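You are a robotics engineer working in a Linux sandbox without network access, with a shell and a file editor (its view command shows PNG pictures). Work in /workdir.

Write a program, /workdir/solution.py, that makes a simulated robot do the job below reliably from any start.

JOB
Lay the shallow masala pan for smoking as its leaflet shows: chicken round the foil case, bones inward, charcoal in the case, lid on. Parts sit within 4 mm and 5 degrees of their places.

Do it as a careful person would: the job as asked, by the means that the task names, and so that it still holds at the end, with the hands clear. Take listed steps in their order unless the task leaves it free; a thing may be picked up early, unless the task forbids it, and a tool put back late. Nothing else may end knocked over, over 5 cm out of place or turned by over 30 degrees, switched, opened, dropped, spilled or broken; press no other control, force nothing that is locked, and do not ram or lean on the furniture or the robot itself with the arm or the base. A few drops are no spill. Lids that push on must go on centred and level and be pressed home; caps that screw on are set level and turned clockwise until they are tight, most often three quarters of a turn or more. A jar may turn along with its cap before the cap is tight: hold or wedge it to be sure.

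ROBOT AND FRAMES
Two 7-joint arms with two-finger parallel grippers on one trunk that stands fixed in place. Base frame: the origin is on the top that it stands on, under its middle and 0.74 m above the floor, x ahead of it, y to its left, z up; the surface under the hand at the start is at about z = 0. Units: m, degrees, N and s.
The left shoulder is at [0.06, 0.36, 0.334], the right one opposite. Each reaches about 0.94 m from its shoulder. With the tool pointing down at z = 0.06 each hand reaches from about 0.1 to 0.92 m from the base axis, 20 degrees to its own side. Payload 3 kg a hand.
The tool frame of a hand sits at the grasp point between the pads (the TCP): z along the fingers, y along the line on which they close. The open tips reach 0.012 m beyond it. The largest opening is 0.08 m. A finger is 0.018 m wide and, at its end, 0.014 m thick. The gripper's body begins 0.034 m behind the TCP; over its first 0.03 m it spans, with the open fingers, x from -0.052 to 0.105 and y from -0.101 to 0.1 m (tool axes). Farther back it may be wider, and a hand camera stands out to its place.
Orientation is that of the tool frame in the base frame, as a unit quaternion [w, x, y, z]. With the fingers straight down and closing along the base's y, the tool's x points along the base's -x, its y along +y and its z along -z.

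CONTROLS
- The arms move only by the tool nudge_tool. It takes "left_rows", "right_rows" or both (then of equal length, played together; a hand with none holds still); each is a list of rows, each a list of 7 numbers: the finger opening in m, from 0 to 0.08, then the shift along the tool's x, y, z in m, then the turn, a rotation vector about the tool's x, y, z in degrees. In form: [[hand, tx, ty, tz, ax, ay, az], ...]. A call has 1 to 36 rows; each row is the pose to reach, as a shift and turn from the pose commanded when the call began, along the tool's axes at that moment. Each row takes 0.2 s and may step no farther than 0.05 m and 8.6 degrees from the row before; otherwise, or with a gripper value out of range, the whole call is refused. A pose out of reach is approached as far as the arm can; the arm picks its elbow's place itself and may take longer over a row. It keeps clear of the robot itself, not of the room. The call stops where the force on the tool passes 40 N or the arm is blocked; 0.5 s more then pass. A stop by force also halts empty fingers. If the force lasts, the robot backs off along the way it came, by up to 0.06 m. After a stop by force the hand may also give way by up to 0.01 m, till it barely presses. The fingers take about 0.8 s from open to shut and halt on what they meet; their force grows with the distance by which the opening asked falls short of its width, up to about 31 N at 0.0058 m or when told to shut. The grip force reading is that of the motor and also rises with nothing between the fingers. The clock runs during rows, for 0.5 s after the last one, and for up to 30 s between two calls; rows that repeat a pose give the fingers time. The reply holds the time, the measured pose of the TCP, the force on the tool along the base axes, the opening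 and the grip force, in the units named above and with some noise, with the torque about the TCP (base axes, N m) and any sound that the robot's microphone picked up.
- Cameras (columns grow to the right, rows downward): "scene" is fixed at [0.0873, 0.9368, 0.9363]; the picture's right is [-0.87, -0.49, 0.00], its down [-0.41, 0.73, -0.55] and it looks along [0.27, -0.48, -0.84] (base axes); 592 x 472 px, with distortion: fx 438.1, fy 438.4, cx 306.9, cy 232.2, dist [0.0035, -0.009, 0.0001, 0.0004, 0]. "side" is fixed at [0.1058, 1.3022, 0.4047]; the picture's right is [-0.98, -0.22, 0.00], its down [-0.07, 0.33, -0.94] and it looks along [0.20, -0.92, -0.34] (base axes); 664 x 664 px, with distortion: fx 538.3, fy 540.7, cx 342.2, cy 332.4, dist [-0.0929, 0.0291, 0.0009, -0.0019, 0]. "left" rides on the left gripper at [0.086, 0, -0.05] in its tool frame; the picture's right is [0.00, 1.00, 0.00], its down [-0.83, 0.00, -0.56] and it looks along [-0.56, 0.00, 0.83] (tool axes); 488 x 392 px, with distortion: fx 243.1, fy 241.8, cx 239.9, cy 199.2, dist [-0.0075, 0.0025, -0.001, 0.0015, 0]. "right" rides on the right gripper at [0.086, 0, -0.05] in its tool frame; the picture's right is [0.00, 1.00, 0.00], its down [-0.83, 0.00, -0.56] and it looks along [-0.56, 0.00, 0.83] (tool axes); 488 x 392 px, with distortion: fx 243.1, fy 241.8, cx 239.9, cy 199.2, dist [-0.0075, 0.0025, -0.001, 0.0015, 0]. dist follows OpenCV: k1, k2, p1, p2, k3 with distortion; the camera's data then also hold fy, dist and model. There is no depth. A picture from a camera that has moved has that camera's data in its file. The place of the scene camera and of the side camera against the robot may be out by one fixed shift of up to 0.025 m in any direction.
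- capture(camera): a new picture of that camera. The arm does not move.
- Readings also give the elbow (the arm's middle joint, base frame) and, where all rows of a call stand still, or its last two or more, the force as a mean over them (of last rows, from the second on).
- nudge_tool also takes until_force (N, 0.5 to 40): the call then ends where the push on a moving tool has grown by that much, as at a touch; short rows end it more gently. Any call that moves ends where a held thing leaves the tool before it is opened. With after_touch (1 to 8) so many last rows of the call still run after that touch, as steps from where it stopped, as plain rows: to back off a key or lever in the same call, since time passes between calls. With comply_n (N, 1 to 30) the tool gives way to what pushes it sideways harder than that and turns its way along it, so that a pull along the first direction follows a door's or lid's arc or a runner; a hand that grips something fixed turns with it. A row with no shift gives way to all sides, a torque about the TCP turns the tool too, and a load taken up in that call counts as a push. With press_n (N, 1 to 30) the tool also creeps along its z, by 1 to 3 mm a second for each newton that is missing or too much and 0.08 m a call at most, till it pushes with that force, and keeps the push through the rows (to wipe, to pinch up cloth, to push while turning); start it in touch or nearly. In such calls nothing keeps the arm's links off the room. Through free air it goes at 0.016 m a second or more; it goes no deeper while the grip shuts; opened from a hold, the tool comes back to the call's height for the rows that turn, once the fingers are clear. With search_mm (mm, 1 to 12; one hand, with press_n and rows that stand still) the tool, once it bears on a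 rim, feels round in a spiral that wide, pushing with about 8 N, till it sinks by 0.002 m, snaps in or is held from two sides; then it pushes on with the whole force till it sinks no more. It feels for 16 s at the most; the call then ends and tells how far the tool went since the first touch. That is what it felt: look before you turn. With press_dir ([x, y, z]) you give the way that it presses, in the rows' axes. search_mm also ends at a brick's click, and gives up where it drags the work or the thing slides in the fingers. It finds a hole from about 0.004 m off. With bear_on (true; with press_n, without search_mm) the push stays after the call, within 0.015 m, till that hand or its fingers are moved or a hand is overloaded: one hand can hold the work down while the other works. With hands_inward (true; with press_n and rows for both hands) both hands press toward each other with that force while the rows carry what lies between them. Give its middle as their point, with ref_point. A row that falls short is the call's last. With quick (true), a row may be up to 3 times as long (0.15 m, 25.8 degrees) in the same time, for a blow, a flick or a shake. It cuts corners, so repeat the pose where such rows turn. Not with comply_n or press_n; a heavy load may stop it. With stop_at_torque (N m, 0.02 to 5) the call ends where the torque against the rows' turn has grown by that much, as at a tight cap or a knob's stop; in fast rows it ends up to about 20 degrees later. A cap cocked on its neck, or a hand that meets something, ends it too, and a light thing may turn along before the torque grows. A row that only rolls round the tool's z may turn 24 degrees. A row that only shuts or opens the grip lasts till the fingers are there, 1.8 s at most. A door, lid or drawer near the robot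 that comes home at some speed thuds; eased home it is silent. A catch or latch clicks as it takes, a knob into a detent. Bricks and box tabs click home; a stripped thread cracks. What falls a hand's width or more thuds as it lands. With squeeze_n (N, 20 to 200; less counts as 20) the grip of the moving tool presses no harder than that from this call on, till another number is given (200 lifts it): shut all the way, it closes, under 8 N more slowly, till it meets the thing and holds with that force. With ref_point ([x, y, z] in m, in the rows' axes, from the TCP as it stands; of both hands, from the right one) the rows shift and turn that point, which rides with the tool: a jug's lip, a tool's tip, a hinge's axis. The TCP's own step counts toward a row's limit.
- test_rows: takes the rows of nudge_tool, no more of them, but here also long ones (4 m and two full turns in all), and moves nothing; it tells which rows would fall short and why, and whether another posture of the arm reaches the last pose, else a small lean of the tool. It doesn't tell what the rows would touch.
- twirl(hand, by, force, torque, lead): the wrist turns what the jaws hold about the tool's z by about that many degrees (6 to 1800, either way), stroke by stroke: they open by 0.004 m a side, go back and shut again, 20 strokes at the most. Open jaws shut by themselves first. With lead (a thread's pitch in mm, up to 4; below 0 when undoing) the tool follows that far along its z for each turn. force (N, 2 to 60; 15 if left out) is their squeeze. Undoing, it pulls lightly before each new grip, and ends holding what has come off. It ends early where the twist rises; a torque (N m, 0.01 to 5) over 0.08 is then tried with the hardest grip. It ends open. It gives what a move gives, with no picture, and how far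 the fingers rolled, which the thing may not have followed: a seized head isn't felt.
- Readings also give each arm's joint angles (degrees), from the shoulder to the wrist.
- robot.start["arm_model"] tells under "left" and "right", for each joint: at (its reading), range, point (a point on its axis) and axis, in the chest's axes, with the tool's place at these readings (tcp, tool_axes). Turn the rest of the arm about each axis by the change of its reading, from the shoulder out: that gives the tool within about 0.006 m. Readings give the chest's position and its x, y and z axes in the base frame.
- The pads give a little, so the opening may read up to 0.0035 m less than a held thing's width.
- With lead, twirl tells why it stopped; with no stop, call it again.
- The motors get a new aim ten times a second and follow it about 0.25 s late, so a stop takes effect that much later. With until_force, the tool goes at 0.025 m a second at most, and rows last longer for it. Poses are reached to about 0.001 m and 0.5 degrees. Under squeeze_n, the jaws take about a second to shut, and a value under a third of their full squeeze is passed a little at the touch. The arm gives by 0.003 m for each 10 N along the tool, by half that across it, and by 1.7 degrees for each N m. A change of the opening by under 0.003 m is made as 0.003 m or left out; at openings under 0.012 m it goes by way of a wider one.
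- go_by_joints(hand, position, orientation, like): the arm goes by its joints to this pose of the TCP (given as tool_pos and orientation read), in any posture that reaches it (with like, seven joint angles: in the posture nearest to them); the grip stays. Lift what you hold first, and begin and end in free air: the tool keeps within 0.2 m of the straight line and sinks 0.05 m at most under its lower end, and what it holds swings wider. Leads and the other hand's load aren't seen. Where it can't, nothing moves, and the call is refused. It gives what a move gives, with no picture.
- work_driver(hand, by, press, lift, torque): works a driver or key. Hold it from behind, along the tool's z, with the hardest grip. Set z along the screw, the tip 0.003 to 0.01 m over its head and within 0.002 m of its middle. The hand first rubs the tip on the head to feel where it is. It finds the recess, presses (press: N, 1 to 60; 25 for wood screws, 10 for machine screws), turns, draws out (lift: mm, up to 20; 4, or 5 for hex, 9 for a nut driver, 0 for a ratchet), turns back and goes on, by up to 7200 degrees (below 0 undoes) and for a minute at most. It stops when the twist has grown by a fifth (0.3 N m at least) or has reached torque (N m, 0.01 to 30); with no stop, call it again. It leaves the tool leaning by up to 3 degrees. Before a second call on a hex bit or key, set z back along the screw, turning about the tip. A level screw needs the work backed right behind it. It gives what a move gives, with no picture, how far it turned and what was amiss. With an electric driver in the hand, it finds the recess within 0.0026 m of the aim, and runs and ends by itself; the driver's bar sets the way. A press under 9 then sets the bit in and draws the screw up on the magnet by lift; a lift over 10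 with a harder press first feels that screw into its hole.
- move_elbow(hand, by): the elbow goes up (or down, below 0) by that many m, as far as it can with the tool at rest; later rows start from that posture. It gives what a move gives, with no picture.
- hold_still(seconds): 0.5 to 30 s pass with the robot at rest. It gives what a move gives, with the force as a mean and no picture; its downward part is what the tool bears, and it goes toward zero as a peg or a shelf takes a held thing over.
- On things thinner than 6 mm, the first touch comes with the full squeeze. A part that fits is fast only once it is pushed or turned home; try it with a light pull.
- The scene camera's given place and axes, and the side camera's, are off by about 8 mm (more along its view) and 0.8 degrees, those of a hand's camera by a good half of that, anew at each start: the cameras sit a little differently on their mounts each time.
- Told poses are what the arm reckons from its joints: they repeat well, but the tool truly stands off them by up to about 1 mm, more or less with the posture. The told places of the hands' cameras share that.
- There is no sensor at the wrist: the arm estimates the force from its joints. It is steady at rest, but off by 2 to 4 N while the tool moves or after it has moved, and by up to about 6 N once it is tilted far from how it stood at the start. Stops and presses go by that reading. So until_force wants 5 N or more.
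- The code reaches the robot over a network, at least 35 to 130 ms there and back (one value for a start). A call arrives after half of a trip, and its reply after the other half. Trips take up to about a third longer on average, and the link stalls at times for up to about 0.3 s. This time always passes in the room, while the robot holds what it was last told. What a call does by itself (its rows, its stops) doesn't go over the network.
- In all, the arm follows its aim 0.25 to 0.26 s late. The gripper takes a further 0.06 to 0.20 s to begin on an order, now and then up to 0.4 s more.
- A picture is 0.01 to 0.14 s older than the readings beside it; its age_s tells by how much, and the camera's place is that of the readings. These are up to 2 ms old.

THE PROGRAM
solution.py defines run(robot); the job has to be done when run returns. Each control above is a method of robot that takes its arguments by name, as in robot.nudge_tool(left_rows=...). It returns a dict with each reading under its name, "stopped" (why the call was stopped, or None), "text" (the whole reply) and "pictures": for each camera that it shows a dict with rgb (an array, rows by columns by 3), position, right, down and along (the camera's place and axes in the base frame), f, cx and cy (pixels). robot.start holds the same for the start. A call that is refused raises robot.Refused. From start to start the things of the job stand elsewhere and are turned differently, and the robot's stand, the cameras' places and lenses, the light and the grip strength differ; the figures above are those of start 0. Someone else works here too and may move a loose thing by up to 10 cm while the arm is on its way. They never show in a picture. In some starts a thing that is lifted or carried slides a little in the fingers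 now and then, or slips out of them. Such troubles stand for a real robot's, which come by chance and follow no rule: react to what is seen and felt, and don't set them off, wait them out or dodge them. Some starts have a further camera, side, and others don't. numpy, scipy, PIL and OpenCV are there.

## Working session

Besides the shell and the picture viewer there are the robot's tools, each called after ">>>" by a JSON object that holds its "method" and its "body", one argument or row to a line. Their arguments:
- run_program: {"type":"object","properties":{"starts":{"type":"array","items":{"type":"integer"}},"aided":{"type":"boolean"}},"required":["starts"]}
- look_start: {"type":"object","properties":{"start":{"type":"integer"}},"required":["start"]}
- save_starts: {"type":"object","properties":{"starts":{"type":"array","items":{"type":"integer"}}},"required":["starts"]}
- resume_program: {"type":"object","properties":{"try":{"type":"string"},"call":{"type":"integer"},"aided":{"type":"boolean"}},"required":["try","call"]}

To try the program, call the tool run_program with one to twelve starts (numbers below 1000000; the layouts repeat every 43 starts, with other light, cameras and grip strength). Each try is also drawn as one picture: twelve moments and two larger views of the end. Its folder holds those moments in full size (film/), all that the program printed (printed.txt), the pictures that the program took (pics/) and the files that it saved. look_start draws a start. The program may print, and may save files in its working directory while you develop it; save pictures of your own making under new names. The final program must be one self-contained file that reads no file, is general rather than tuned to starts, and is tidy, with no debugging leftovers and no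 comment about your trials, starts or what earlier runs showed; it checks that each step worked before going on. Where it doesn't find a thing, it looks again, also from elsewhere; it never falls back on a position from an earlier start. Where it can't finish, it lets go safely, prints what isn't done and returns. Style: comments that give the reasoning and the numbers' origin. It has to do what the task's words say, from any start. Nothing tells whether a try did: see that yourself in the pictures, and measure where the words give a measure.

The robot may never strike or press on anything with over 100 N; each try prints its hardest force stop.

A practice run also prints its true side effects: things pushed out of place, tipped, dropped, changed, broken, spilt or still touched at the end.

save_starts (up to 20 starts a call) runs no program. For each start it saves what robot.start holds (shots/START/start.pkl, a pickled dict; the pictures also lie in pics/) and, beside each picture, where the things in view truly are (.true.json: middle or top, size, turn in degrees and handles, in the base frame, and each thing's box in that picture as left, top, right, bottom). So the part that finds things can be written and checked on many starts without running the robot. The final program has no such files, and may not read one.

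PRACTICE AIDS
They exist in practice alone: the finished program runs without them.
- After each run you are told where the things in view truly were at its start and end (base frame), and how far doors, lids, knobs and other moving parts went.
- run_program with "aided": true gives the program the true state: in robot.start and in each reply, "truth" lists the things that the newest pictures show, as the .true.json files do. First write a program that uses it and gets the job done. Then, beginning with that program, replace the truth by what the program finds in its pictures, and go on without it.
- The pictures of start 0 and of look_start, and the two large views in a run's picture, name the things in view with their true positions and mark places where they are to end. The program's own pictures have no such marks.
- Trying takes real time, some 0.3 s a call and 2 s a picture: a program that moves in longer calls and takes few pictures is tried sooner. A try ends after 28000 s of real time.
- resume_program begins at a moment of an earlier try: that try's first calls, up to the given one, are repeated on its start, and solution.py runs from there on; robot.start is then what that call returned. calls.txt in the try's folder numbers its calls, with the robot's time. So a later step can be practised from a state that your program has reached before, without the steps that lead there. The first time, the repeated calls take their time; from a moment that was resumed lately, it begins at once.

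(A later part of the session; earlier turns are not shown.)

```bash
cd /workdir && cat src/42_cook.py
```

```text
# ---------------------------------------------------------------- the job

PARKED = Pose([0.20, -0.70, 0.42], pointing_down(90))       # the right hand, out of the left arm's way
HOVER, LOW = 0.10, 0.04     # heights over a grip: clear of all loose things, and for a last look
TOUCH = 7                   # N; the force reading itself wanders by 4
SQUEEZE = 20                # N, the gentlest grip there is


class Cook:
    """Lays the pan with the left hand, which reaches all the things."""

    def __init__(self, robot):
        self.room = Room(robot)
        self.arm = self.room.arms["left"]
        self.scene = Scene(robot, self.arm)
        self.held = None        # the thing in the hand
        self.hold = None        # its pose in the tool frame
        self.source = None      # and the stroke by which it was taken
        self.laid = {}          # the things in the pan and their places, in the order of laying
        self.blocked = []       # tool poses on the way to which the hand was held up
        self.vacant = None      # where the case first stood
        self.disturbed = False  # whether a mishap may have shifted the things in the pan

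    # -- choosing grips and ways

    def opening(self, thing, grip, pose):
        """7 mm to spare at each side, or between laid pieces as much of that as there is room for."""
        for play in (0.014, 0.011):
            if self.hand_gap(thing, pose @ grip.pose, grip.width + play) > 0.004:
                return min(grip.width + play, 0.08)
        return grip.width + thing.play

    def strokes(self, tool):
        """Ways down to a tool pose. By a wall, the pan's or the room's, they start where the arm has more room."""
        inward = (self.scene.pan.pose.p - tool.p) * [1, 1, 0]
        if 0.05 < np.linalg.norm(inward) < RIM_RADIUS:
            inward /= np.linalg.norm(inward)
        elif tool.p[0] > WALL_X - 0.1:
            inward = np.array([-1.0, 0, 0])
        else:
            return [[tool.shifted([0, 0, HOVER]), tool.shifted([0, 0, LOW]), tool]]
        return [[tool.shifted(shift * inward + [0, 0, HOVER]), tool.shifted(0.002 * inward + [0, 0, LOW]), tool]
                for shift in (0.005, 0.05)]

    def stroke(self, tool):
        strokes = self.strokes(tool)
        return len(strokes) > 1 and easiest(strokes, self.arm.effort)[0] or strokes[0]

    def gap(self, thing, centres, radii):
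        """The least gap to the other things of balls that come straight down to these centres."""
        points = np.vstack([other.points for other in self.scene.others(thing)])
        points = points[cdist(points[:, :2], centres[:1, :2])[:, 0] < 0.3]
        above = np.maximum(centres[:, 2:] - points[:, 2], 0)
        return (np.hypot(cdist(centres[:, :2], points[:, :2]), above) - radii[:, None]).min(initial=1.0)

    def hand_gap(self, thing, tool, opening):
        """The fingers count as 3 mm thinner: unlike the rest of the hand, they may brush what they pass."""
        balls = hand_balls(opening)
        return self.gap(thing, tool(balls[:, :3]), balls[:, 3] - 0.003 * (balls[:, 2] > -0.03))

    def failures(self, tool):
        """How often the hand was held up on its way to about this pose."""
        return sum(distance < 0.01 and angle < 6 for distance, angle in map(tool.gap, self.blocked))

    def cost(self, thing, grip, pose):
        """How awkward it is to come down to a grip on a thing in this pose; infinite if it can't be done."""
        tool = pose @ grip.pose
        gap = self.hand_gap(thing, tool, grip.width + thing.play)
        if gap < 0:
            return np.inf
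        return (4e6 * max(0, 0.006 - gap) ** 2 + 200 * self.failures(tool)
                + min(self.arm.effort(stroke, NO_LOAD) for stroke in self.strokes(tool)))

    # -- taking and setting down

    def go(self, *poses, **how):
        if not self.arm.move(*poses, **how):
            self.blocked.append(poses[-1])
            raise Setback("the hand was held up")

    def travel(self, stroke, onward=()):
        try:
            self.arm.travel([*stroke, *onward])
        except Setback:
            self.blocked.append(stroke[-1])
            raise

    def lower(self, tool):
        """Feel the way down to a pose; returns how far above it the tool has ended.

        The arm may lag by 2 mm to a side; a short last move in the same direction cuts that to 0.5.
        """
        self.arm.move(tool.shifted([0, 0, 0.008]), step=0.005, until_force=TOUCH + 2)
        if self.arm.pose.p[2] < tool.p[2] + 0.01:
            self.arm.move(tool, step=0.003, until_force=TOUCH)
        return self.arm.pose.p[2] - tool.p[2]

    def approach(self, thing, grip, onward=()):
        """Come down toward a grip, looking twice on the way; returns the stroke as the thing then lies."""
        arm, scene = self.arm, self.scene
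        stroke = self.stroke(thing.pose @ grip.pose)
        hover, low, _ = [thing.pose.inv() @ pose for pose in stroke]
        arm.set_grip(self.opening(thing, grip, thing.pose))
        self.travel(stroke, onward)
        pictures = [scene.picture()]
        scene.see(thing, pictures, 0.008, 10)
        self.go(thing.pose @ low)
        pictures.append(scene.picture())
        scene.see(thing, pictures, 0.004, 6)
        scene.verify(thing, pictures)
        return thing.pose @ hover, thing.pose @ low, thing.pose @ grip.pose

    def reach(self, low, tool):
        """Bring the open fingers down round a thing."""
        self.go(low)
        if self.lower(tool) > 0.0025:
            self.blocked.append(tool)
            raise Setback("the hand was held up")

    def take(self, thing, grip, stroke):
        """Go on down, grip the thing and lift it."""
        arm, (hover, low, tool) = self.arm, stroke
        self.reach(low, tool)
        arm.set_grip(0, squeeze_n=200 if thing is self.scene.lid else SQUEEZE)
        if abs(arm.width - grip.width) > 0.006:
            raise Setback("the fingers closed to %.3f m, not %.3f" % (arm.width, grip.width))
        # The fingers centre it between them; any miss along the pads stays.
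        self.source = stroke
        self.held, self.hold = thing, (grip.pose @ Pose(tool.inv()(arm.pose.p) * [1, 0, 1])).inv()
        points = thinned(self.hold(thing.shape.points), 0.4 * thing.shape.size)
        arm.load, arm.held_width = np.c_[points, np.full(len(points), 0.003)], arm.width
        arm.rise(low, hover)

    def way_down(self, place):
        """Bring the held thing over its place, as the pan now stands; returns the stroke and the picture."""
        pan = self.scene.pan
        # Half of its rim, seen past the hand, now and then puts a pan that was just found 3 mm off.
        for allowed in (0.0025, 0.004, 0.005):
            stroke, before = self.stroke(pan.pose @ place @ self.hold.inv()), pan.pose
            self.travel(stroke)
            picture = self.scene.picture()
            if self.scene.check(pan, picture, allowed):
                return [pan.pose @ before.inv() @ pose for pose in stroke], picture
        raise Setback("the pan doesn't show where it should")

    def way_to_seat(self, place):
        """As way_down, for the lid. Its skirt has 1.5 mm of play, so it is seen in one picture with the rim."""
        arm, lid, pan = self.arm, self.scene.lid, self.scene.pan
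        for _ in range(3):
            _, picture = self.way_down(place)
            expected = arm.pose @ self.hold
            self.scene.see_held_lid(picture, expected)
            self.hold = arm.pose.inv() @ lid.pose
            distance, angle = lid.pose.gap(expected)
            if distance < 0.005 and angle < 3:
                rim = RIM.fit([picture], pan.pose, sliding(0.0015))[1]
                # Let go just above its seat, it drops in; a skirt that rubs under the stiff arm jerks the pan.
                return self.stroke((rim @ place @ self.hold.inv()).shifted([0, 0, 0.002]))
        raise Setback("it keeps sliding in the fingers")

    def set_down(self, stroke):
        """Lower the held thing along a stroke, let go, and see where it has come to lie."""
        arm, scene, thing, (hover, low, tool) = self.arm, self.scene, self.held, stroke
        in_pan = scene.pan.holds(tool.p)
        if not arm.move(low, step=0.02):
            self.blocked.append(tool)
            arm.rise(hover)
            raise Setback("the hand was held up")
        early = self.lower(tool) > 0.005        # it has slid down in the fingers, or rests on something
        self.disturbed |= early and in_pan
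        thing.pose, self.held, arm.load = tool @ self.hold, None, NO_LOAD
        arm.set_grip(arm.width + (thing.play if in_pan else 0.012))
        if thing is scene.charcoal and in_pan and not early:
            self.right_charcoal(tool)
        self.withdraw(thing, stroke)

    def withdraw(self, thing, stroke):
        """Rise from a thing, looking twice on the way."""
        self.go(stroke[1], step=0.01)
        near = self.scene.picture()
        self.arm.rise(stroke[0])
        self.scene.see(thing, [self.scene.picture(), near], 0.005, 8)

    def right_charcoal(self, tool):
        """With the open fingers round its top: rock it back past plumb and ease it onto its level foot.

        The finger moves with the arm, since jaws that open would let it swing over again.
        """
        charcoal = self.scene.charcoal
        tips = charcoal.pose.R @ charcoal.TIPS
        touch = tool.shifted((self.arm.opening - charcoal.widths[1]) / 2 * charcoal.pose.R[:, 1] + [0, 0, 0.0005])
        for lead, step in ((0.004, 0.002), (-0.0025, 0.001), (0.004, 0.001)):      # tipped, its top is 4 mm over
            self.go(touch.shifted(lead * tips), step=step)

    def let_go(self):
        """Lower what is held till it is borne, open the fingers and rise clear of the things."""
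        arm = self.arm
        # Unless it is nearly down, it goes back to where it came from.
        with suppress(Setback):
            if len(arm.load) and arm.pose(arm.load[:, :3])[:, 2].min() > 0.085:
                arm.travel(self.source)
                arm.move(self.source[1], step=0.01, until_force=TOUCH + 2)
        if len(arm.load):
            lowest = arm.pose(arm.load[:, :3])[:, 2].min()
            arm.load = NO_LOAD
            arm.move(arm.pose.shifted([0, 0, -lowest]), step=0.004, until_force=TOUCH)
        if self.held:
            self.held.pose, self.held = arm.pose @ self.hold, None      # where to look for it first
        if arm.opening == 0:
            arm.set_grip(arm.width + 0.009)
        if arm.pose.p[2] < 0.13:
            with suppress(Setback):
                arm.rise(arm.pose.at_height(0.13), step=0.015)

    # -- laying

    def set_aside(self, thing, grip, spot):
        self.take(thing, grip, self.approach(thing, grip))
        stroke = self.stroke(spot @ self.hold.inv())
        self.travel(stroke)
        self.set_down(stroke)

    def by_way_of_tray(self, thing, grips, rest, place):
        """Move a thing to a free spot on the tray where it rests so and can be taken on toward its place."""
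        tray = self.scene.tray
        self.scene.check(tray, self.scene.look_at(tray.pose.p, FAR))
        priced = [(self.cost(thing, grip, thing.pose), grip) for grip in grips]
        grips = [grip for price, grip in sorted(priced, key=lambda pair: max(pair[0], 60)) if np.isfinite(price)]
        spots = [flat(x, y, TRAY_FLOOR, yaw) @ rest for yaw in (0, 45, -45, 90, -90, 135, -135, 180)
                 for y in (0.06, 0, -0.06) for x in (0, 0.09, -0.09)]
        points = thinned(thing.shape.points, 0.008)

        def cost(choice):
            grip, pose = choice[0], tray.pose @ choice[1]
            if self.gap(thing, pose(points), np.full(len(points), 0.004)) < 0.004:
                return np.inf
            price = self.cost(thing, grip, pose)
            return price + self.choose(thing, place, pose)[1] if np.isfinite(price) else price
        choice, _ = easiest([(grip, spot) for grip in grips[:3] for spot in spots], cost, 60)
        if choice is None:
            raise Setback("there is no way to take hold of it")
        self.set_aside(thing, choice[0], tray.pose @ choice[1])

    def turn_over(self, case):
        """Stand an upturned case on its rim where it first stood; let go, it rolls onto its foot.

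        Where the hand has no room to lie that low, the case is only moved there for now.
        """
        for lean in (LOWEST_LEAN, 25, 0):
            way, _ = easiest([case.turning_up(yaw, lean) for yaw in HEADINGS],
                             lambda way: self.cost(case, way[0], case.pose))
            if way:
                grip, rest = way if lean == LOWEST_LEAN else (way[0], case.rests[1])
                spot, _ = easiest([flat(*self.vacant, yaw) @ rest for yaw in HEADINGS],
                                  lambda spot: self.cost(case, grip, spot))
                if spot:
                    return self.set_aside(case, grip, spot)
        raise Setback("there is no way to take hold of it")

    def arrival(self, thing, grip, place):
        """How a thing held so is best set in its place (a round one may be turned), and the cost."""
        pan = self.scene.pan
        places = [place @ flat(0, 0, 0, yaw) for yaw in range(0, 360, 360 if thing.turn else 45)]
        if pan.holds(thing.pose.p) and not thing.turn:      # the charcoal may be in it
            places = [Pose(place.p, pan.pose.R.T @ thing.pose.R)]
        return easiest(places, lambda place: self.cost(thing, grip, pan.pose @ place), 20)

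    def grips(self, thing):
        """The grips for a thing's next move: into its place, or onto its foot first."""
        # Each degree that a piece lies askew in the pan takes 1 mm of the hand's room, unless the hand stays straight.
        twists = (0, 2, -2, 4, -4, 7, -7) if thing.turn and self.scene.pan.holds(thing.pose.p) else (0,)
        return [Grip(Pose(grip.pose.p, rot_z(twist) @ grip.pose.R), grip.width)
                for twist in twists for grip in (thing.grips() if thing.upright else [thing.turning_up()[0]])]

    def choose(self, thing, place, pose=None):
        """The best of these grips, and the cost."""
        there = copy(thing)
        there.pose = pose or thing.pose

        def cost(grip):
            price = self.cost(thing, grip, there.pose)
            return price + self.arrival(thing, grip, place)[1] if there.upright and np.isfinite(price) else price
        return easiest(self.grips(there), cost, 60)

    def handholds(self, thing):
        """Plain grips on a thing. Where the hand has no room, it grips askew, which turns the thing its way."""
        def cost(grips):
            return min((self.cost(thing, grip, thing.pose) for grip in grips), default=np.inf)
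        return easiest([thing.plain_grips(twist) for twist in (0, 20, -20, 40, -40)], cost, 400)[0] or []

    def obstacle(self, thing):
        """The last laid of a thing's neighbours, if they keep the fingers from it."""
        near = [other for other in self.laid
                if other is not self.scene.case and apart(other.pose.p, thing.pose.p) < 0.1]

        def has_room(grip):
            tool = thing.pose @ grip.pose
            return self.hand_gap(thing, tool, grip.width + thing.play) > 0 and not self.failures(tool)
        return near[-1] if near and not any(map(has_room, self.grips(thing))) else None

    def advance(self, thing, place, share, stubborn):
        """One move toward a thing's place: straight there, or to the tray to get a better hold of it."""
        grip, _ = self.choose(thing, place)
        base = self.scene.base(thing, thing.pose.p)
        # To turn a thing up, the hand lies nearly level; off the tray it might meet what belongs to others.
        unfit = grip is None or (base is None and not thing.upright)
        awkward = unfit or (stubborn if base is self.scene.pan else self.cost(thing, grip, thing.pose) > 150)
        handholds = self.handholds(thing) if awkward else []
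        if unfit or handholds:
            self.by_way_of_tray(thing, handholds, thing.rest, place)
        elif not thing.upright:
            self.by_way_of_tray(thing, [grip], thing.turning_up()[1], place)
        else:
            stroke = self.approach(thing, grip)
            if self.sits(thing, place, share):      # it only looked amiss from farther off
                self.arm.rise(stroke[0])
            elif thing.tipped:
                self.reach(*[pose.shifted(0.003 * thing.pose.R @ thing.TIPS) for pose in stroke[1:]])
                self.right_charcoal(stroke[2])
                self.withdraw(thing, stroke)
            else:
                self.take(thing, grip, stroke)
                self.set_down(self.way_down(self.arrival(thing, grip, place)[0])[0])

    def move_lid(self, place):
        """Carry the lid level, in straight lines that keep it off the arm's column, and set it down."""
        arm, lid, pan = self.arm, self.scene.lid, self.scene.pan

        def carry(choice):
            grip, place = choice
            start, end = lid.pose @ grip.pose, pan.pose @ place @ grip.pose
            via = start.toward(end, 2)[0].at_height(max(start.p[2], end.p[2]) + HOVER)
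            out = (via.p - arm.shoulder) * [1, 1, 0]
            via = via.shifted(out * max(0, 0.33 / np.linalg.norm(out) - 1))
            return [start.shifted([0, 0, HOVER]), via, end.shifted([0, 0, HOVER]), end]

        def cost(choice):
            price = self.cost(lid, choice[0], lid.pose)
            return price + arm.effort([lid.pose.shifted([0, 0, HOVER]) @ choice[0].pose, lid.pose @ choice[0].pose,
                                       *carry(choice)]) if np.isfinite(price) else price
        # The hand turns about as the arm swings round its column.
        goal = pan.pose @ place
        swing = heading(goal.p - arm.shoulder) - heading(lid.pose.p - arm.shoulder)
        choice, _ = easiest([(grip, place @ flat(0, 0, 0, lid.pose.yaw + share * swing - goal.yaw))
                             for share in (1, 0.5, 0) for grip in lid.grips()], cost, 90)
        if choice is None:
            raise Setback("there is no way to carry it")
        way = carry(choice)
        self.take(lid, choice[0], self.approach(lid, choice[0], way))
        if place is LID_SEAT:
            arm.move(*way[1:-1], step=0.02)     # if it falls short, way_to_seat goes on by joints
            self.set_down(self.way_to_seat(choice[1]))
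        else:
            self.go(*way[1:-1], step=0.02)
            self.set_down(self.stroke(way[-1]))

    def sits(self, thing, place, share):
        """Whether a thing was last seen within this share of the 4 mm allowed, and within 4 of the 5 degrees."""
        distance, angle = thing.pose.gap(self.scene.pan.pose @ place)
        return distance < 0.004 * share and (angle < 4 or not thing.turn) and not thing.tipped

    def lay(self, thing, place):
        """Move a thing till it is seen in its place, with room left for the error of the seeing.

        False if it is put off, because the pan has to be checked first.
        """
        scene, stubborn = self.scene, False
        for attempt in range(12):
            share = 0.65 if attempt < 4 else 0.8
            in_pan = scene.pan.holds(thing.pose.p)
            if attempt and self.disturbed and not in_pan and thing is not scene.lid:
                return False
            moved = thing if thing is scene.lid else self.obstacle(thing) or thing
            try:
                if thing is scene.lid:
                    self.move_lid(place)
                elif moved is scene.case and not moved.upright:
                    self.turn_over(moved)
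                elif moved is thing:
                    self.advance(thing, place, share, stubborn)
                else:
                    self.by_way_of_tray(moved, moved.grips(), moved.rest, self.laid.pop(moved))
            except Setback as trouble:
                # What defies its usual grip in the pan may lean on something; the next try is by a plain one.
                stubborn = in_pan and not stubborn
                self.recover(moved, trouble)
                if thing is not scene.lid:      # only a close look is good enough for the small things
                    continue
            if self.sits(thing, place, share):
                return True
        raise Failed("the %s is not in its place" % thing.name)

    def recover(self, thing, trouble):
        print("%s: %s" % (thing.name, trouble))
        where = self.arm.pose.p
        self.let_go()
        if not isinstance(trouble, Misjudged):
            self.scene.find(thing)
        self.disturbed |= any(map(self.scene.pan.holds, (where, thing.pose.p)))

    def still_sits(self, thing, pictures):
        """Whether a laid thing is in its place: in pictures from above or, if in doubt, at a close look."""
        place, last = self.laid[thing], thing.pose
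        try:
            self.scene.see(thing, pictures, 0.005, 7)
            # These pictures are good to 2 mm and 4 degrees; unless they show a change, the last close look stands.
            distance, angle = last.gap(thing.pose)
            if distance < 0.002 and angle < 4 and not thing.tipped:
                thing.pose = last
                return self.sits(thing, place, 1)
        except Setback:
            self.scene.find(thing)
        grip, _ = easiest(thing.grips(), lambda grip: self.arm.effort(self.stroke(thing.pose @ grip.pose)))
        if grip is None or not thing.upright:
            return False
        try:
            self.arm.rise(self.approach(thing, grip)[0])
        except Setback as trouble:
            self.recover(thing, trouble)
            return False
        return self.sits(thing, place, 0.8)

    def misplaced(self):
        """The last laid thing that no longer sits, if there is one."""
        pictures = self.scene.look_into_pan()
        if not self.scene.check(self.scene.pan, pictures[0], 0.0025):
            pictures = self.scene.look_into_pan()
        thing = next((thing for thing in reversed(self.laid) if not self.still_sits(thing, pictures)), None)
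        self.disturbed = thing is not None
        return thing

    def open_steps(self):
        return [(kind, place) for kind, place in STEPS if place not in self.laid.values()]

    def fill(self):
        """Lay what is missing, in the leaflet's order, till a look from above shows nothing amiss."""
        for _ in range(40):
            kind, place = next(iter(self.open_steps()), (None, None))
            # Once the charcoal stands, it is in the hand's way; so the chicken is checked before that, too.
            thing = self.misplaced() if kind in (Charcoal, None) or self.disturbed else None
            if thing:
                place = self.laid.pop(thing)
            elif kind:
                # The one that is easiest to lay; if none can go straight there, the one farthest from the arm's column.
                thing = min((thing for thing in self.scene.things if type(thing) is kind and thing not in self.laid),
                            key=lambda thing: (self.choose(thing, place)[1], -apart(thing.pose.p, self.arm.shoulder)))
            else:
                return
            if self.lay(thing, place):
                self.laid[thing] = place
        raise Failed("the things in the pan keep shifting")

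    def cover(self):
        """Put the lid on. If the chicken has shifted meanwhile, lift it off again and put that right."""
        scene, aside = self.scene, self.scene.lid.pose
        for _ in range(3):
            self.fill()
            self.room.covered = scene.pan
            before = scene.look_into_pan()
            self.lay(scene.lid, LID_SEAT)
            if not scene.has_shifted(before):
                return
            self.lay(scene.lid, scene.pan.pose.inv() @ aside)
            self.room.covered = None
        raise Failed("the chicken keeps shifting under the lid")

    def work(self):
        scene = self.scene
        self.room.arms["right"].travel([PARKED])
        self.arm.set_grip(0.08)
        scene.survey()
        self.vacant = scene.case.pose.p
        self.cover()


def run(robot):
    cook = Cook(robot)
    try:
        cook.work()
    except (Failed, robot.Refused) as trouble:
        steps = [kind.name for kind, _ in cook.open_steps()] + ["lid"]
        print("Stopped: %s. Not done: %s." % (trouble, ", ".join(steps)))
        cook.let_go()
```

```bash
cd /workdir && for s in 1333 1334 1339 1348; do echo "=== $s"; grep -n '!!' runs/070_start$s/dev.txt | cut -c1-200 | head -30; done; cat x13.py; cat src/dev_run.py
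```

```text
=== 1333
150:124 196s  !! DROP 1.0 50 145
169:139 211s  !! LIES False [0.34 0.4  0.04]
171:139 211s  !! TURN
204:170 248s   !! see it is not where it was match -0.01
205:170 248s   !! set_down it is not where it was match -0.01
206:170 248s   !! turn_over it is not where it was match -0.01
306:257 354s  !! DROP 0.15 50 145
322:270 371s  !! LIES True [0.53 0.2  0.  ]
406:342 459s  !! DROP 0.15 50 145
422:355 475s  !! LIES True [0.53 0.21 0.  ]
508:429 564s  !! DROP 0.15 50 145
522:440 577s  !! LIES True [0.5  0.42 0.  ]
529:444 583s   !! advance there is no way to take hold of it match 1.39
545:456 596s   !! advance there is no way to take hold of it match 1.39
561:468 610s   !! advance there is no way to take hold of it match 1.38
577:480 624s   !! advance there is no way to take hold of it match 1.38
593:492 637s   !! advance there is no way to take hold of it match 1.38
609:504 649s   !! advance there is no way to take hold of it match 1.38
625:516 661s   !! advance there is no way to take hold of it match 1.40
641:528 676s   !! advance there is no way to take hold of it match 1.39
657:540 689s   !! advance there is no way to take hold of it match 1.41
695:573 729s   !! advance there is no way to take hold of it match 1.40
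711:585 742s   !! advance there is no way to take hold of it match 1.39
727:597 754s   !! advance there is no way to take hold of it match 1.40
738:605 763s   !! lay the foil case is not in its place match 0.32
=== 1334
134:111 170s  !! DROP 1.0 50 145
156:128 186s  !! LIES False [0.3  0.5  0.04]
158:128 186s  !! TURN
177:144 204s   !! take it has slipped out of the fingers match 1.50
178:144 204s   !! turn_over it has slipped out of the fingers match 1.50
199:160 223s  !! TURN
216:174 239s   !! take the hand was held up match 1.56
217:174 239s   !! turn_over the hand was held up match 1.56
237:189 255s  !! TURN
253:202 270s   !! take the hand was held up match 1.53
254:202 270s   !! turn_over the hand was held up match 1.53
273:216 285s  !! TURN
292:232 303s   !! take the hand was held up match 1.48
293:232 303s   !! turn_over the hand was held up match 1.48
314:248 320s  !! TURN
330:261 334s   !! take the hand was held up match 1.57
331:261 334s   !! turn_over the hand was held up match 1.57
350:275 351s  !! TURN
367:289 368s   !! take the hand was held up match 1.61
368:289 368s   !! turn_over the hand was held up match 1.61
387:303 383s  !! TURN
404:317 398s   !! take the hand was held up match 1.55
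405:317 398s   !! turn_over the hand was held up match 1.55
425:332 415s  !! TURN
443:347 432s   !! take the hand was held up match 1.49
444:347 432s   !! turn_over the hand was held up match 1.49
463:361 447s  !! TURN
480:375 462s   !! take the hand was held up match 1.54
481:375 462s   !! turn_over the hand was held up match 1.54
500:389 477s  !! TURN
=== 1339
129:106 165s  !! DROP 0.15 50 145
144:118 179s  !! LIES True [0.55 0.23 0.  ]
230:192 280s  !! DROP 0.15 50 145
246:205 295s  !! LIES True [0.54 0.39 0.  ]
330:277 394s  !! DROP 0.35 50 145
344:288 405s  !! LIES True [0.48 0.42 0.  ]
431:363 506s  !! DROP 0.35 50 145
669:570 713s   !! find the foil case is nowhere to be seen match 0.43
=== 1348
130:107 171s  !! DROP 0.35 50 145
146:120 187s  !! LIES False [0.47 0.12 0.03]
148:120 187s  !! TURN
164:133 201s   !! take it has slipped out of the fingers match 1.47
165:133 201s   !! turn_over it has slipped out of the fingers match 1.47
410:345 420s   !! find the foil case is nowhere to be seen match 0.36
411:345 420s   !! lay the foil case is nowhere to be seen match 0.36

# test of the recovery: the harness tips the case out of the hand on its way
RND = np.random.default_rng()
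def _cover(s):
    case, place, arm = s.scene.case, STEPS[0][1], s.arm
    for i in range(4):
        grips = [Grip(Pose([0, 0, 0.026], pointing_down(y, l)), 0.062) for l in (50, 35, 20, 0) for y in HEADINGS]
        grip, _ = easiest(grips, lambda g: s.cost(case, g, case.pose), 200)
        s.take(case, grip, s.approach(case, grip)); arm.load = NO_LOAD
        lean = np.degrees(np.arcsin(arm.pose.R[2, 0]))
        t = RND.choice([0.15, 0.35, 1.0]); p = s.vacant * (1 - t) + s.scene.pan.pose.p * t
        tool, _ = easiest([Pose(p + [0, 0, z], pointing_down(y, l)) for l, z in ((-95, 0.21), (-80, 0.2), (-60, 0.17)) for y in RND.permutation(HEADINGS)], lambda t: arm.effort([t]), 150)
        arm.travel([tool]); DEV(' !! DROP', t, round(lean), round(np.degrees(np.arccos((arm.pose @ s.hold).R[2, 2]))))
        arm.set_grip(0.08); s.held.pose, s.held = flat(*p), None
        s.scene.find(case); DEV(' !! LIES', case.upright, case.pose.p.round(2))
        if not s.lay(case, place): s.disturbed = False; s.lay(case, place)
        s.disturbed = False
        if i < 3:
            g, _ = easiest(case.grips(), lambda g: s.cost(case, g, case.pose) + min(s.cost(case, g, flat(*s.vacant, y)) for y in HEADINGS), 100)
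            s.set_aside(case, g, min((flat(*s.vacant, y) for y in HEADINGS), key=lambda p: s.cost(case, g, p)))
Cook.cover = _cover
_recover = Cook.recover
def _recover2(s, t, e):
    import io, contextlib
    with contextlib.redirect_stdout(io.StringIO()): _recover(s, t, e)
Cook.recover = _recover2
wrap(Cook, 'turn_over', before=lambda s, c: DEV(' !! TURN'))


# ================================================================ development harness (not in the final file)
import pickle, time, traceback, sys
np.set_printoptions(suppress=True, linewidth=220)
LOG = []; STATE = dict(calls=0, truth=[], clock=0, tag='')
def DEV(*a): print("%d %.0fs" % (STATE['calls'], STATE['clock']), *a, file=open("dev.txt", "a"))
class Proxy:
    def __init__(s, robot): s.r = robot; s.start = robot.start; s.Refused = robot.Refused
    def __getattr__(s, name):
        f = getattr(s.r, name)
        def call(**k):
            STATE['calls'] += 1
            try: r = f(**k)
            except s.Refused as e: DEV('   REFUSED', name, str(e)[:200]); raise
            STATE['clock'] = r.get('clock', STATE['clock'])
            if name == 'capture':
                STATE['truth'] = r.get('truth', []); who = [fr.name for fr in traceback.extract_stack() if fr.name in TAGS]
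                d = {k_: v for k_, v in dict(COOK[0].arm.reply, **r).items() if k_ != 'pictures'}
                d['pictures'] = {c: dict(p, rgb=cv2.imencode('.png', np.asarray(p['rgb'], np.uint8))[1] if False else None) for c, p in r['pictures'].items()}
                d['mount'] = (COOK[0].scene.mount.p, COOK[0].scene.mount.R); d['call'] = STATE['calls']
                LOG.append(('/'.join(who), d)); DEV('   picture', len(LOG), '/'.join(who))
            elif name == 'test_rows':
                if 'every row' not in r['text']: DEV('   test', r['text'][:260])
            else:
                side = k.get('hand') or ('left' if 'left_rows' in k else 'right')
                DEV('     ', name[:5], r[side + '_tool_pos'], np.round(r[side + '_joint angles']).astype(int).tolist(), r[side + '_ft_force'], r[side + '_grip_width'], 'STOPPED ' + str(r['stopped']) if r['stopped'] else '', {a: b for a, b in k.items() if a in ('until_force',)} or '', r['text'][r['text'].find('sound'):][:80] if 'sound' in r['text'] else '')
            return r
        return call
TAGS = ('survey', 'find', 'confirm', 'approach', 'take', 'set_down', 'withdraw', 'misplaced', 'has_shifted', 'overviews', 'look_into_pan', 'check'); COOK = []
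KEY = {'pan': 'masala', 'foil case': 'case', 'chunk': 'thigh'}
def against(thing, pose=None):
    pose = pose or thing.pose
    if pose is None: return 'none'
    T = [t for t in STATE['truth'] if KEY.get(thing.name, thing.name) in t['name']]
    o = '%s yaw %.1f tilt %.0f' % (pose.p.round(4), pose.yaw, np.degrees(np.arccos(np.clip(pose.R[2, 2], -1, 1))))
    if not T: return o
    t = min(T, key=lambda t: apart(t['centre'], pose.p)); e = (pose.p - t['centre']) * 1000
    return o + ' ERR %.1f %.1f yaw %.1f (true z %.4f tilt %s)' % (e[0], e[1], (pose.yaw - t['yaw'] + 180) % 360 - 180 if thing.turn or thing.name == 'pan' else 0, t['centre'][2], t['tilt'])
def wrap(cls, name, before=None, after=None):
    f = getattr(cls, name)
    def g(self, *a, **k):
        if before: before(self, *a)
        try: r = f(self, *a, **k)
        except Failed as e: DEV('  !!', name, e, 'match %.2f' % STATE.get('match', 0)); raise
        if after: after(self, r, *a)
        return r
    g.__name__ = name; setattr(cls, name, g)
def _fit(s, r, *a): STATE['match'] = r[0]; STATE['fits'] = (STATE.get('fits', []) + [round(r[0], 2)])[-3:]; STATE['fit'] = r[1]
wrap(Shape, 'fit', after=_fit)
wrap(Scene, 'see', after=lambda s, r, t, *a: DEV('  see', t.name, STATE['fits'][-3 if t.name == 'charcoal' else -1:], 'TIPPED' * bool(t.tipped), against(t)))
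wrap(Scene, 'confirm', after=lambda s, r, t, p, *a: DEV('  confirm', t.name, r, STATE['fits'], against(t) if r else against(t, p)))
wrap(Scene, 'check', after=lambda s, r, t, *a: DEV('  check', t.name, r, '%.2f' % STATE['match'], ((STATE['fit'].p - t.pose.p) * 1000).round(1), against(t)))
wrap(Scene, 'find', before=lambda s, t, *a: DEV(' FIND', t.name))
wrap(Scene, 'spot', after=lambda s, r, ts, *a: [DEV('  spot', t.name, against(t)) for t in ts])
wrap(Scene, 'survey', after=lambda s, r: DEV('SURVEYED mount', (s.mount.p * 1000).round(1), Rotation.from_matrix(s.mount.R).as_rotvec(degrees=True).round(2), 'pan', against(s.pan), 'leaflets', [l.p.round(2) for l in s.arm.room.leaflets]))
def _grip(t, g): w = t.pose @ g.pose; return 'yaw %.0f lean %.0f width %.3f' % (w.yaw, np.degrees(np.arcsin(w.R[2, 0])), g.width)
wrap(Cook, 'take'); wrap(Cook, 'approach', before=lambda s, t, g, *a: DEV(' TAKE', t.name, t.pose.p.round(3), _grip(t, g), 'cost %.0f' % s.cost(t, g, t.pose)))
def _off(s, r, stroke):
    t, (base, place) = STATE['thing'], STATE['goal']
    e = (base.pose @ place).inv() @ t.pose; o = 'seen %s %s' % ((e.p * 1000).round(1), Rotation.from_matrix(e.R).as_rotvec(degrees=True).round(1))
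    T = [u for u in STATE['truth'] if KEY.get(t.name, t.name) in u['name']]; P = [u for u in STATE['truth'] if 'masala' in u['name']]
    if T and P and base is s.scene.pan:
        u = min(T, key=lambda u: apart(u['centre'], t.pose.p)); G = flat(*P[0]['centre'][:2], 0, (P[0]['yaw'] + 90) % 180 - 90) @ place
        o += ' TRUE %s yaw %.0f tilt %s' % ((G.inv()(u['centre']) * 1000).round(1), (u['yaw'] - G.yaw + 180) % 360 - 180 if t.turn else 0, u['tilt'])
    DEV(' LAID' if base is s.scene.pan else ' STAGED', t.name, o)
def _wd(s, p): STATE['goal'] = (s.scene.pan, p); DEV(' SET', s.held.name, p.p.round(3), round(p.yaw))
wrap(Cook, 'way_down', before=_wd)
def _sd(s, st):
    STATE['thing'] = s.held
    if not s.scene.pan.holds(st[-1].p): STATE['goal'] = (s.scene.tray, s.scene.tray.pose.inv() @ st[-1] @ s.hold)
wrap(Cook, 'set_down', before=_sd, after=_off)
wrap(Scene, 'see_held_lid', after=lambda s, r, p, e: DEV('  held lid', STATE['fits'], ((s.lid.pose.p - e.p) * 1000).round(1), round(s.lid.pose.gap(e)[1], 1)))
wrap(Cook, 'lay', before=lambda s, t, p: DEV('LAY', t.name))
wrap(Cook, 'misplaced', after=lambda s, r: DEV('MISPLACED', r and r.name), before=lambda s: DEV('INSPECT'))
wrap(Cook, 'right_charcoal', before=lambda s, t: DEV(' RIGHT charcoal'))
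wrap(Cook, 'advance'); wrap(Cook, 'move_lid')
_init = Cook.__init__
def _init2(s, robot): _init(s, robot); COOK.append(s)
Cook.__init__ = _init2
_run = run
def run(robot):
    t0 = time.time()
    try: _run(Proxy(robot))
    finally: pickle.dump(LOG, open('log.pkl', 'wb')); DEV('END real %.0f cpu %.0f' % (time.time() - t0, time.process_time()))
```

```bash
cd /workdir && for f in 10_base 20_motion 30_picture 31_shapes 32_spotting 40_things 41_eyes 42_cook; do diff src_old8/$f.py src/$f.py; done
```

```text
37a38
> UPTURNED_CASE = Shape(lines=[circle(0.033, 0.027, 60), circle(0.022, 0.0, 60)])        # by its rim and its foot
74,76c75,77
< def mount_and_middle(pictures, middle):
<     """The camera's mount and the pan's middle, from pictures of the rim taken from several sides."""
<     unknowns = np.r_[np.zeros(6), middle[:2]]
---
> def mount_and_middle(near, far, middle):
>     """The camera's mount and the pan's middle, from near and far pictures of the rim."""
>     pictures, unknowns = near + far, np.r_[np.zeros(6), middle[:2]]
89c90,91
<     if np.median(np.abs(result.fun)) > 0.5:
---
>     # A near picture shows over a third of the rim, and the arm's own error leaves a misfit of up to 0.5.
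>     if min(map(len, rays[:len(near)])) < 25 or np.median(np.abs(result.fun)) > 0.8:
7a8
> LOWEST_LEAN = 54        # any farther, and the hand's cable plug would meet the surface
44a46,49
>     def looks(self, pose):
>         """The shape that shows when it lies so."""
>         return self.shape
> 
46c51,52
<         return sweep(self.shape, picture, middle, reach, rests or self.rests[:self.usual], self.turn, self.spacing)
---
>         rests = rests or self.rests[:self.usual]
>         return sweep(self.looks(rests[0]), picture, middle, reach, rests, self.turn, self.spacing)
61c67,68
<         match, pose = self.shape.fit(pictures, guess, self.ways(shift, degrees))
---
>         shape = self.looks(guess)
>         match, pose = shape.fit(pictures, guess, self.ways(shift, degrees))
63c70
<         return match * all(self.shape.match([picture], pose)[0] > 0.5 * match - 0.15 for picture in pictures), pose
---
>         return match * all(shape.match([picture], pose)[0] > 0.5 * match - 0.15 for picture in pictures), pose
74c81
<                 for z, leans in ((0.0185, (0, 20, -20, 35, -35, 50, -50)), (0.0235, (45, -45))) for lean in leans
---
>                 for z, leans in ((0.0185, (0, 20, -20, 35, 50)), (0.0235, (45,))) for lean in leans
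86c93
<         tool = frame @ Pose([length - 0.006, 0, height - 0.0055], pointing_down(180, 54))
---
>         tool = frame @ Pose([length - 0.006, 0, height - 0.0055], pointing_down(180, LOWEST_LEAN))
138a146
>     rests = [Pose(), Pose([0, 0, 0.029], rot_x(180))]
142a151,159
> 
>     def looks(self, pose):
>         return CASE if pose.R[2, 2] > 0 else UPTURNED_CASE
> 
>     def turning_up(self, yaw=180, lean=LOWEST_LEAN):
>         """Upside down, it is held by its wall from any side; the quarter turn stands it on its rim."""
>         frame = flat(*self.pose.p, yaw + 180)
>         grip = Grip(self.pose.inv() @ frame @ Pose([0, 0, -0.008], pointing_down(180, lean)), 0.059)
>         return grip, Pose([0, 0, 0.034], rot_y(-90) @ frame.R.T @ self.pose.R)
6a7,10
> # Heading, how far out from the pan's middle the camera is aimed, distance and elevation. Views aslant
> # and from over the rim's edge are both needed: in one kind alone, a turn of the camera passes for a shift.
> ASLANT, STEEP = (-0.03, 0.25, 63), (0.12, 0.15, 98)
> RIM_VIEWS = ((180, *ASLANT), (90, *ASLANT), (90, *STEEP), (210, *STEEP), (270, *ASLANT), (330, *STEEP))
122,124c126,128
<                 pictures = [self.look_at(self.pan.pose.p + rot_z(yaw) @ [-0.03, 0, RIM_HEIGHT], 0.25, 63,
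<                                          (yaw, yaw + 25, yaw - 25)) for yaw in (180, 90, 270)]
<                 self.mount, middle = mount_and_middle(pictures + overviews[:1], self.pan.pose.p)
---
>                 pictures = [self.look_at(self.pan.pose.p + rot_z(yaw) @ [out, 0, RIM_HEIGHT], distance, elevation,
>                                          (yaw, yaw + 25, yaw - 25)) for yaw, out, distance, elevation in RIM_VIEWS]
>                 self.mount, middle = mount_and_middle(pictures, overviews, self.pan.pose.p)
205c209
<                     match, pose = thing.shape.fit([near, far], pose, sliding(0.003, 5 * bool(thing.turn)))
---
>                     match, pose = thing.looks(rest).fit([near, far], pose, sliding(0.003, 5 * bool(thing.turn)))
223,225d226
<         elif np.linalg.norm(sight) < 0.16:
<             # The camera is calibrated at 0.25; at the fingers' distance, things show 1 mm too near to it.
<             pose = pose.shifted(-0.001 * along)
22a23
>         self.vacant = None      # where the case first stood
217a219,224
>     def set_aside(self, thing, grip, spot):
>         self.take(thing, grip, self.approach(thing, grip))
>         stroke = self.stroke(spot @ self.hold.inv())
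>         self.travel(stroke)
>         self.set_down(stroke)
> 
237,240c244,260
<         self.take(thing, choice[0], self.approach(thing, choice[0]))
<         stroke = self.stroke(tray.pose @ choice[1] @ self.hold.inv())
<         self.travel(stroke)
<         self.set_down(stroke)
---
>         self.set_aside(thing, choice[0], tray.pose @ choice[1])
> 
>     def turn_over(self, case):
>         """Stand an upturned case on its rim where it first stood; let go, it rolls onto its foot.
> 
>         Where the hand has no room to lie that low, the case is only moved there for now.
>         """
>         for lean in (LOWEST_LEAN, 25, 0):
>             way, _ = easiest([case.turning_up(yaw, lean) for yaw in HEADINGS],
>                              lambda way: self.cost(case, way[0], case.pose))
>             if way:
>                 grip, rest = way if lean == LOWEST_LEAN else (way[0], case.rests[1])
>                 spot, _ = easiest([flat(*self.vacant, yaw) @ rest for yaw in HEADINGS],
>                                   lambda spot: self.cost(case, grip, spot))
>                 if spot:
>                     return self.set_aside(case, grip, spot)
>         raise Setback("there is no way to take hold of it")
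358a379,380
>                 elif moved is scene.case and not moved.upright:
>                     self.turn_over(moved)
451a474
>         self.vacant = scene.case.pose.p
```

```bash
cd /workdir && sed -n 150,240p runs/070_start1334/dev.txt | cut -c1-210; ls runs/070_start1334 | head -20
```

```text
125 183s    picture 21 find/confirm
125 183s   confirm foil case False [0.31, 0.2, 0.13] [0.4232 0.3299 0.008 ] yaw 0.0 tilt 0 ERR 118.2 -169.1 yaw 0.0 (true z 0.0230 tilt 180)
126 185s       go_by [0.3183, 0.4927, 0.1588] [-86, -32, 70, 159, 23, 59, -42] [2.1, 0.9, 0.3] 0.0799   
127 186s       nudge [0.3172, 0.4921, 0.1593] [-86, -33, 70, 160, 24, 59, -42] [1.4, 0.9, 0.7] 0.0799   
128 186s    picture 22 find/confirm
128 186s   confirm foil case True [0.59, 1.6, 1.59] [0.3048 0.4982 0.037 ] yaw 0.0 tilt 180 ERR -0.2 -0.8 yaw 0.0 (true z 0.0230 tilt 180)
128 186s  !! LIES False [0.3  0.5  0.04]
128 186s LAY foil case
128 186s  !! TURN
128 186s  TAKE foil case [0.305 0.498 0.037] yaw 90 lean 54 width 0.059 cost 126
129 187s       nudge [0.3171, 0.4921, 0.1594] [-86, -32, 70, 160, 24, 59, -42] [1.7, 0.7, -0.1] 0.0742   
130 189s       go_by [0.4169, 0.5011, 0.2013] [-78, -32, 74, 156, -8, 41, -35] [2.0, 1.6, 0.8] 0.0742   
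131 190s       go_by [0.5228, 0.3947, 0.2302] [-71, -32, 77, 152, -43, 24, -25] [1.6, -0.9, 1.1] 0.0742   
132 192s       go_by [0.5224, 0.379, 0.1989] [-79, -45, 85, 153, -74, 8, 3] [1.0, -0.5, 1.0] 0.0742   
133 193s       go_by [0.442, 0.4139, 0.1293] [-86, -57, 92, 154, -105, -8, 31] [2.6, -2.1, 1.4] 0.0742   
134 195s       go_by [0.3044, 0.4982, 0.1285] [-93, -72, 99, 154, -137, -26, 58] [2.3, -0.6, 0.3] 0.0742   
135 196s       nudge [0.3045, 0.4979, 0.13] [-93, -72, 99, 154, -137, -27, 58] [1.8, 0.5, 0.2] 0.0742   
137 196s    picture 23 approach
137 196s   see foil case [1.62]  [0.3058 0.4996 0.037 ] yaw 0.0 tilt 180 ERR 0.8 0.6 yaw 0.0 (true z 0.0230 tilt 180)
138 197s       nudge [0.3067, 0.4999, 0.0685] [-98, -75, 110, 151, -128, -23, 59] [0.9, -0.4, 1.9] 0.0742   
139 197s    picture 24 approach
139 197s   see foil case [1.5]  [0.3057 0.4991 0.037 ] yaw 0.0 tilt 180 ERR 0.7 0.1 yaw 0.0 (true z 0.0230 tilt 180)
140 198s       nudge [0.3056, 0.4994, 0.0686] [-98, -75, 110, 152, -128, -23, 59] [2.1, -0.7, 2.5] 0.0742   
141 200s       nudge [0.3058, 0.4986, 0.0373] [-100, -78, 115, 149, -124, -21, 60] [1.9, -0.2, 2.0] 0.0742  {'until_force': 9} 
142 201s       nudge [0.3055, 0.4996, 0.029] [-102, -77, 117, 148, -126, -20, 63] [2.0, 0.3, 2.0] 0.0742  {'until_force': 7} 
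143 203s       nudge [0.3054, 0.4996, 0.0304] [-102, -77, 117, 148, -126, -20, 63] [2.3, 0.3, 5.9] 0.0547   
144 204s       nudge [0.3053, 0.4988, 0.1038] [-95, -73, 103, 154, -133, -25, 58] [3.0, -0.7, 1.5] 0.027 STOPPED stopped in row 4 (left hand): the held thing left the tool; the commanded pose is now the measure
144 204s   !! take it has slipped out of the fingers match 1.50
144 204s   !! turn_over it has slipped out of the fingers match 1.50
145 206s       nudge [0.3054, 0.4987, 0.1038] [-95, -73, 103, 154, -133, -25, 58] [2.8, -0.4, 1.5] 0.036   
146 206s       nudge [0.3053, 0.4986, 0.13] [-93, -73, 98, 155, -135, -27, 56] [1.3, 0.4, -0.2] 0.036   
146 206s  FIND foil case
146 206s  FIND pan
147 208s       go_by [0.4166, 0.528, 0.1551] [-98, -60, 92, 154, -118, -2, 51] [1.2, -2.3, -0.7] 0.036   
148 210s       go_by [0.4582, 0.6027, 0.2346] [-101, -44, 85, 152, -104, 26, 47] [3.1, -0.7, -0.6] 0.036   
149 211s       go_by [0.395, 0.697, 0.3022] [-105, -33, 79, 151, -89, 49, 45] [3.8, 1.0, -0.4] 0.036   
150 213s       go_by [0.5326, 0.197, 0.1766] [-85, -13, 108, 144, -102, 25, 33] [2.7, -1.1, 0.3] 0.036   
151 216s       go_by [0.4875, 0.4054, 0.2168] [-112, 23, 116, 150, -71, 60, 26] [1.6, 0.4, 0.6] 0.036   
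152 217s       go_by [0.306, 0.4569, 0.2442] [-136, 55, 121, 156, -40, 92, 20] [3.5, 1.1, 0.4] 0.036   
153 219s       nudge [0.304, 0.4581, 0.2442] [-136, 55, 121, 156, -40, 92, 20] [3.7, 0.4, -0.1] 0.036   
154 219s    picture 25 find/find
154 219s   confirm pan True [0.36, 2.31, 1.29] [0.3036 0.4574 0.    ] yaw -1.5 tilt 0 ERR 0.6 -0.6 yaw 0.5 (true z 0.0380 tilt 0)
155 220s       go_by [0.3055, 0.4989, 0.2526] [-139, 56, 120, 153, -42, 95, 16] [1.5, -0.5, 1.1] 0.036   
156 221s       nudge [0.3061, 0.4977, 0.2515] [-138, 56, 120, 153, -43, 94, 16] [1.7, 0.0, -0.5] 0.036   
157 221s    picture 26 find
158 223s       go_by [0.3223, 0.479, 0.1588] [-126, 54, 100, 156, -54, 83, 24] [0.3, 1.0, 1.2] 0.036   
159 223s       nudge [0.3209, 0.4793, 0.1587] [-126, 54, 101, 156, -54, 83, 23] [0.9, 1.2, -0.1] 0.036   
160 223s    picture 27 find/confirm
160 223s   confirm foil case True [0.62, 1.62, 1.57] [0.3029 0.4787 0.037 ] yaw 0.0 tilt 180 ERR -0.1 -0.3 yaw 0.0 (true z 0.0230 tilt 180)
160 223s  !! TURN
160 223s  TAKE foil case [0.303 0.479 0.037] yaw 90 lean 54 width 0.059 cost 252
161 225s       nudge [0.321, 0.4794, 0.1587] [-126, 54, 101, 156, -54, 83, 23] [1.0, 1.0, 0.0] 0.0713   
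162 226s       go_by [0.4226, 0.5328, 0.1558] [-119, 28, 99, 153, -74, 57, 38] [0.0, 0.0, -0.4] 0.0713   
163 228s       go_by [0.5001, 0.5061, 0.1701] [-108, 3, 93, 150, -94, 32, 51] [0.8, 1.2, 0.3] 0.0713   
164 230s       go_by [0.5007, 0.4468, 0.1518] [-104, -23, 94, 148, -111, 7, 61] [2.8, -0.5, 1.5] 0.0713   
165 231s       go_by [0.429, 0.4348, 0.1455] [-97, -55, 91, 144, -129, -24, 75] [1.7, -2.2, 0.9] 0.0713   
166 232s       go_by [0.303, 0.479, 0.1287] [-91, -70, 102, 153, -145, -28, 70] [2.4, 0.7, 0.7] 0.0713   
167 233s       nudge [0.3028, 0.4788, 0.1296] [-91, -70, 102, 153, -145, -28, 70] [1.8, -0.5, 1.6] 0.0713   
169 233s    picture 28 approach
169 233s   see foil case [1.6]  [0.3041 0.4793 0.037 ] yaw 0.0 tilt 180 ERR 1.1 0.3 yaw 0.0 (true z 0.0230 tilt 180)
170 235s       nudge [0.3039, 0.4792, 0.0682] [-95, -75, 113, 149, -136, -25, 72] [0.7, 0.7, 1.3] 0.0713   
171 235s    picture 29 approach
171 235s   see foil case [1.56]  [0.3041 0.479  0.037 ] yaw 0.0 tilt 180 ERR 1.1 0.0 yaw 0.0 (true z 0.0230 tilt 180)
172 236s       nudge [0.3035, 0.4794, 0.0698] [-96, -73, 112, 150, -137, -24, 71] [2.0, 0.1, 1.6] 0.0713   
173 238s       nudge [0.3047, 0.4791, 0.0366] [-98, -76, 118, 146, -134, -23, 74] [2.2, 0.7, 2.5] 0.0713  {'until_force': 9} 
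174 239s       nudge [0.3045, 0.4783, 0.033] [-99, -76, 118, 147, -134, -22, 73] [2.8, 0.8, 0.6] 0.0713 STOPPED stopped in row 3 (left hand): the force on the tool changed by as much as was asked; the commanded
174 239s   !! take the hand was held up match 1.56
174 239s   !! turn_over the hand was held up match 1.56
175 241s       nudge [0.3056, 0.4782, 0.1305] [-91, -70, 101, 152, -144, -28, 69] [1.7, -0.5, 0.3] 0.0713   
175 241s  FIND foil case
175 241s  FIND pan
176 243s       go_by [0.3772, 0.6661, 0.1764] [-123, -58, 95, 144, -144, 1, 53] [2.1, 0.2, 0.3] 0.0713   
177 244s       go_by [0.4534, 0.5897, 0.1573] [-118, -30, 96, 147, -136, 15, 56] [1.8, 0.7, 1.4] 0.0713   
178 246s       go_by [0.5043, 0.5111, 0.1687] [-113, -5, 97, 149, -128, 26, 61] [1.8, -0.8, 0.6] 0.0713   
179 247s       go_by [0.4868, 0.537, 0.1927] [-118, 18, 103, 152, -100, 52, 47] [3.1, -0.8, 2.1] 0.0713   
180 249s       go_by [0.4061, 0.5267, 0.205] [-129, 35, 114, 154, -69, 70, 34] [2.9, 0.6, 0.5] 0.0713   
181 250s       go_by [0.3045, 0.4571, 0.2475] [-135, 57, 121, 156, -40, 94, 22] [1.5, 1.1, -0.1] 0.0713   
182 251s       nudge [0.3043, 0.4578, 0.2475] [-135, 57, 121, 156, -40, 94, 22] [2.7, 0.3, -0.3] 0.0713   
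183 251s    picture 30 find/find
183 251s   confirm pan True [0.47, 2.3, 1.29] [0.3042 0.4573 0.    ] yaw -1.5 tilt 0 ERR 0.2 -0.7 yaw -0.5 (true z 0.0380 tilt 0)
184 252s       go_by [0.3057, 0.4794, 0.2527] [-136, 57, 120, 154, -42, 95, 19] [1.8, -0.5, -1.2] 0.0713   
185 253s       nudge [0.3048, 0.4787, 0.2524] [-137, 57, 120, 154, -41, 95, 19] [2.4, 0.7, -0.1] 0.0713   
186 253s    picture 31 find
187 254s       go_by [0.3218, 0.4786, 0.1592] [-126, 54, 101, 156, -54, 83, 24] [2.2, 0.7, -0.5] 0.0713   
188 255s       nudge [0.3207, 0.4782, 0.159] [-126, 54, 101, 156, -54, 83, 23] [1.8, 1.7, -0.8] 0.0713   
189 255s    picture 32 find/confirm
189 255s   confirm foil case True [0.61, 1.63, 1.58] [0.3029 0.4787 0.037 ] yaw 0.0 tilt 180 ERR -0.1 -0.3 yaw 0.0 (true z 0.0230 tilt 180)
189 255s  !! TURN
189 255s  TAKE foil case [0.303 0.479 0.037] yaw 90 lean 54 width 0.059 cost 450
190 256s       nudge [0.3208, 0.4783, 0.159] [-126, 54, 101, 156, -54, 83, 23] [1.9, 1.8, -0.7] 0.0713   
191 258s       go_by [0.4238, 0.5707, 0.162] [-117, 23, 95, 149, -73, 58, 34] [1.9, -0.2, 0.8] 0.0713   
calls.txt
dev.txt
film
film.png
log.pkl
pics
printed.txt
solution.py
```

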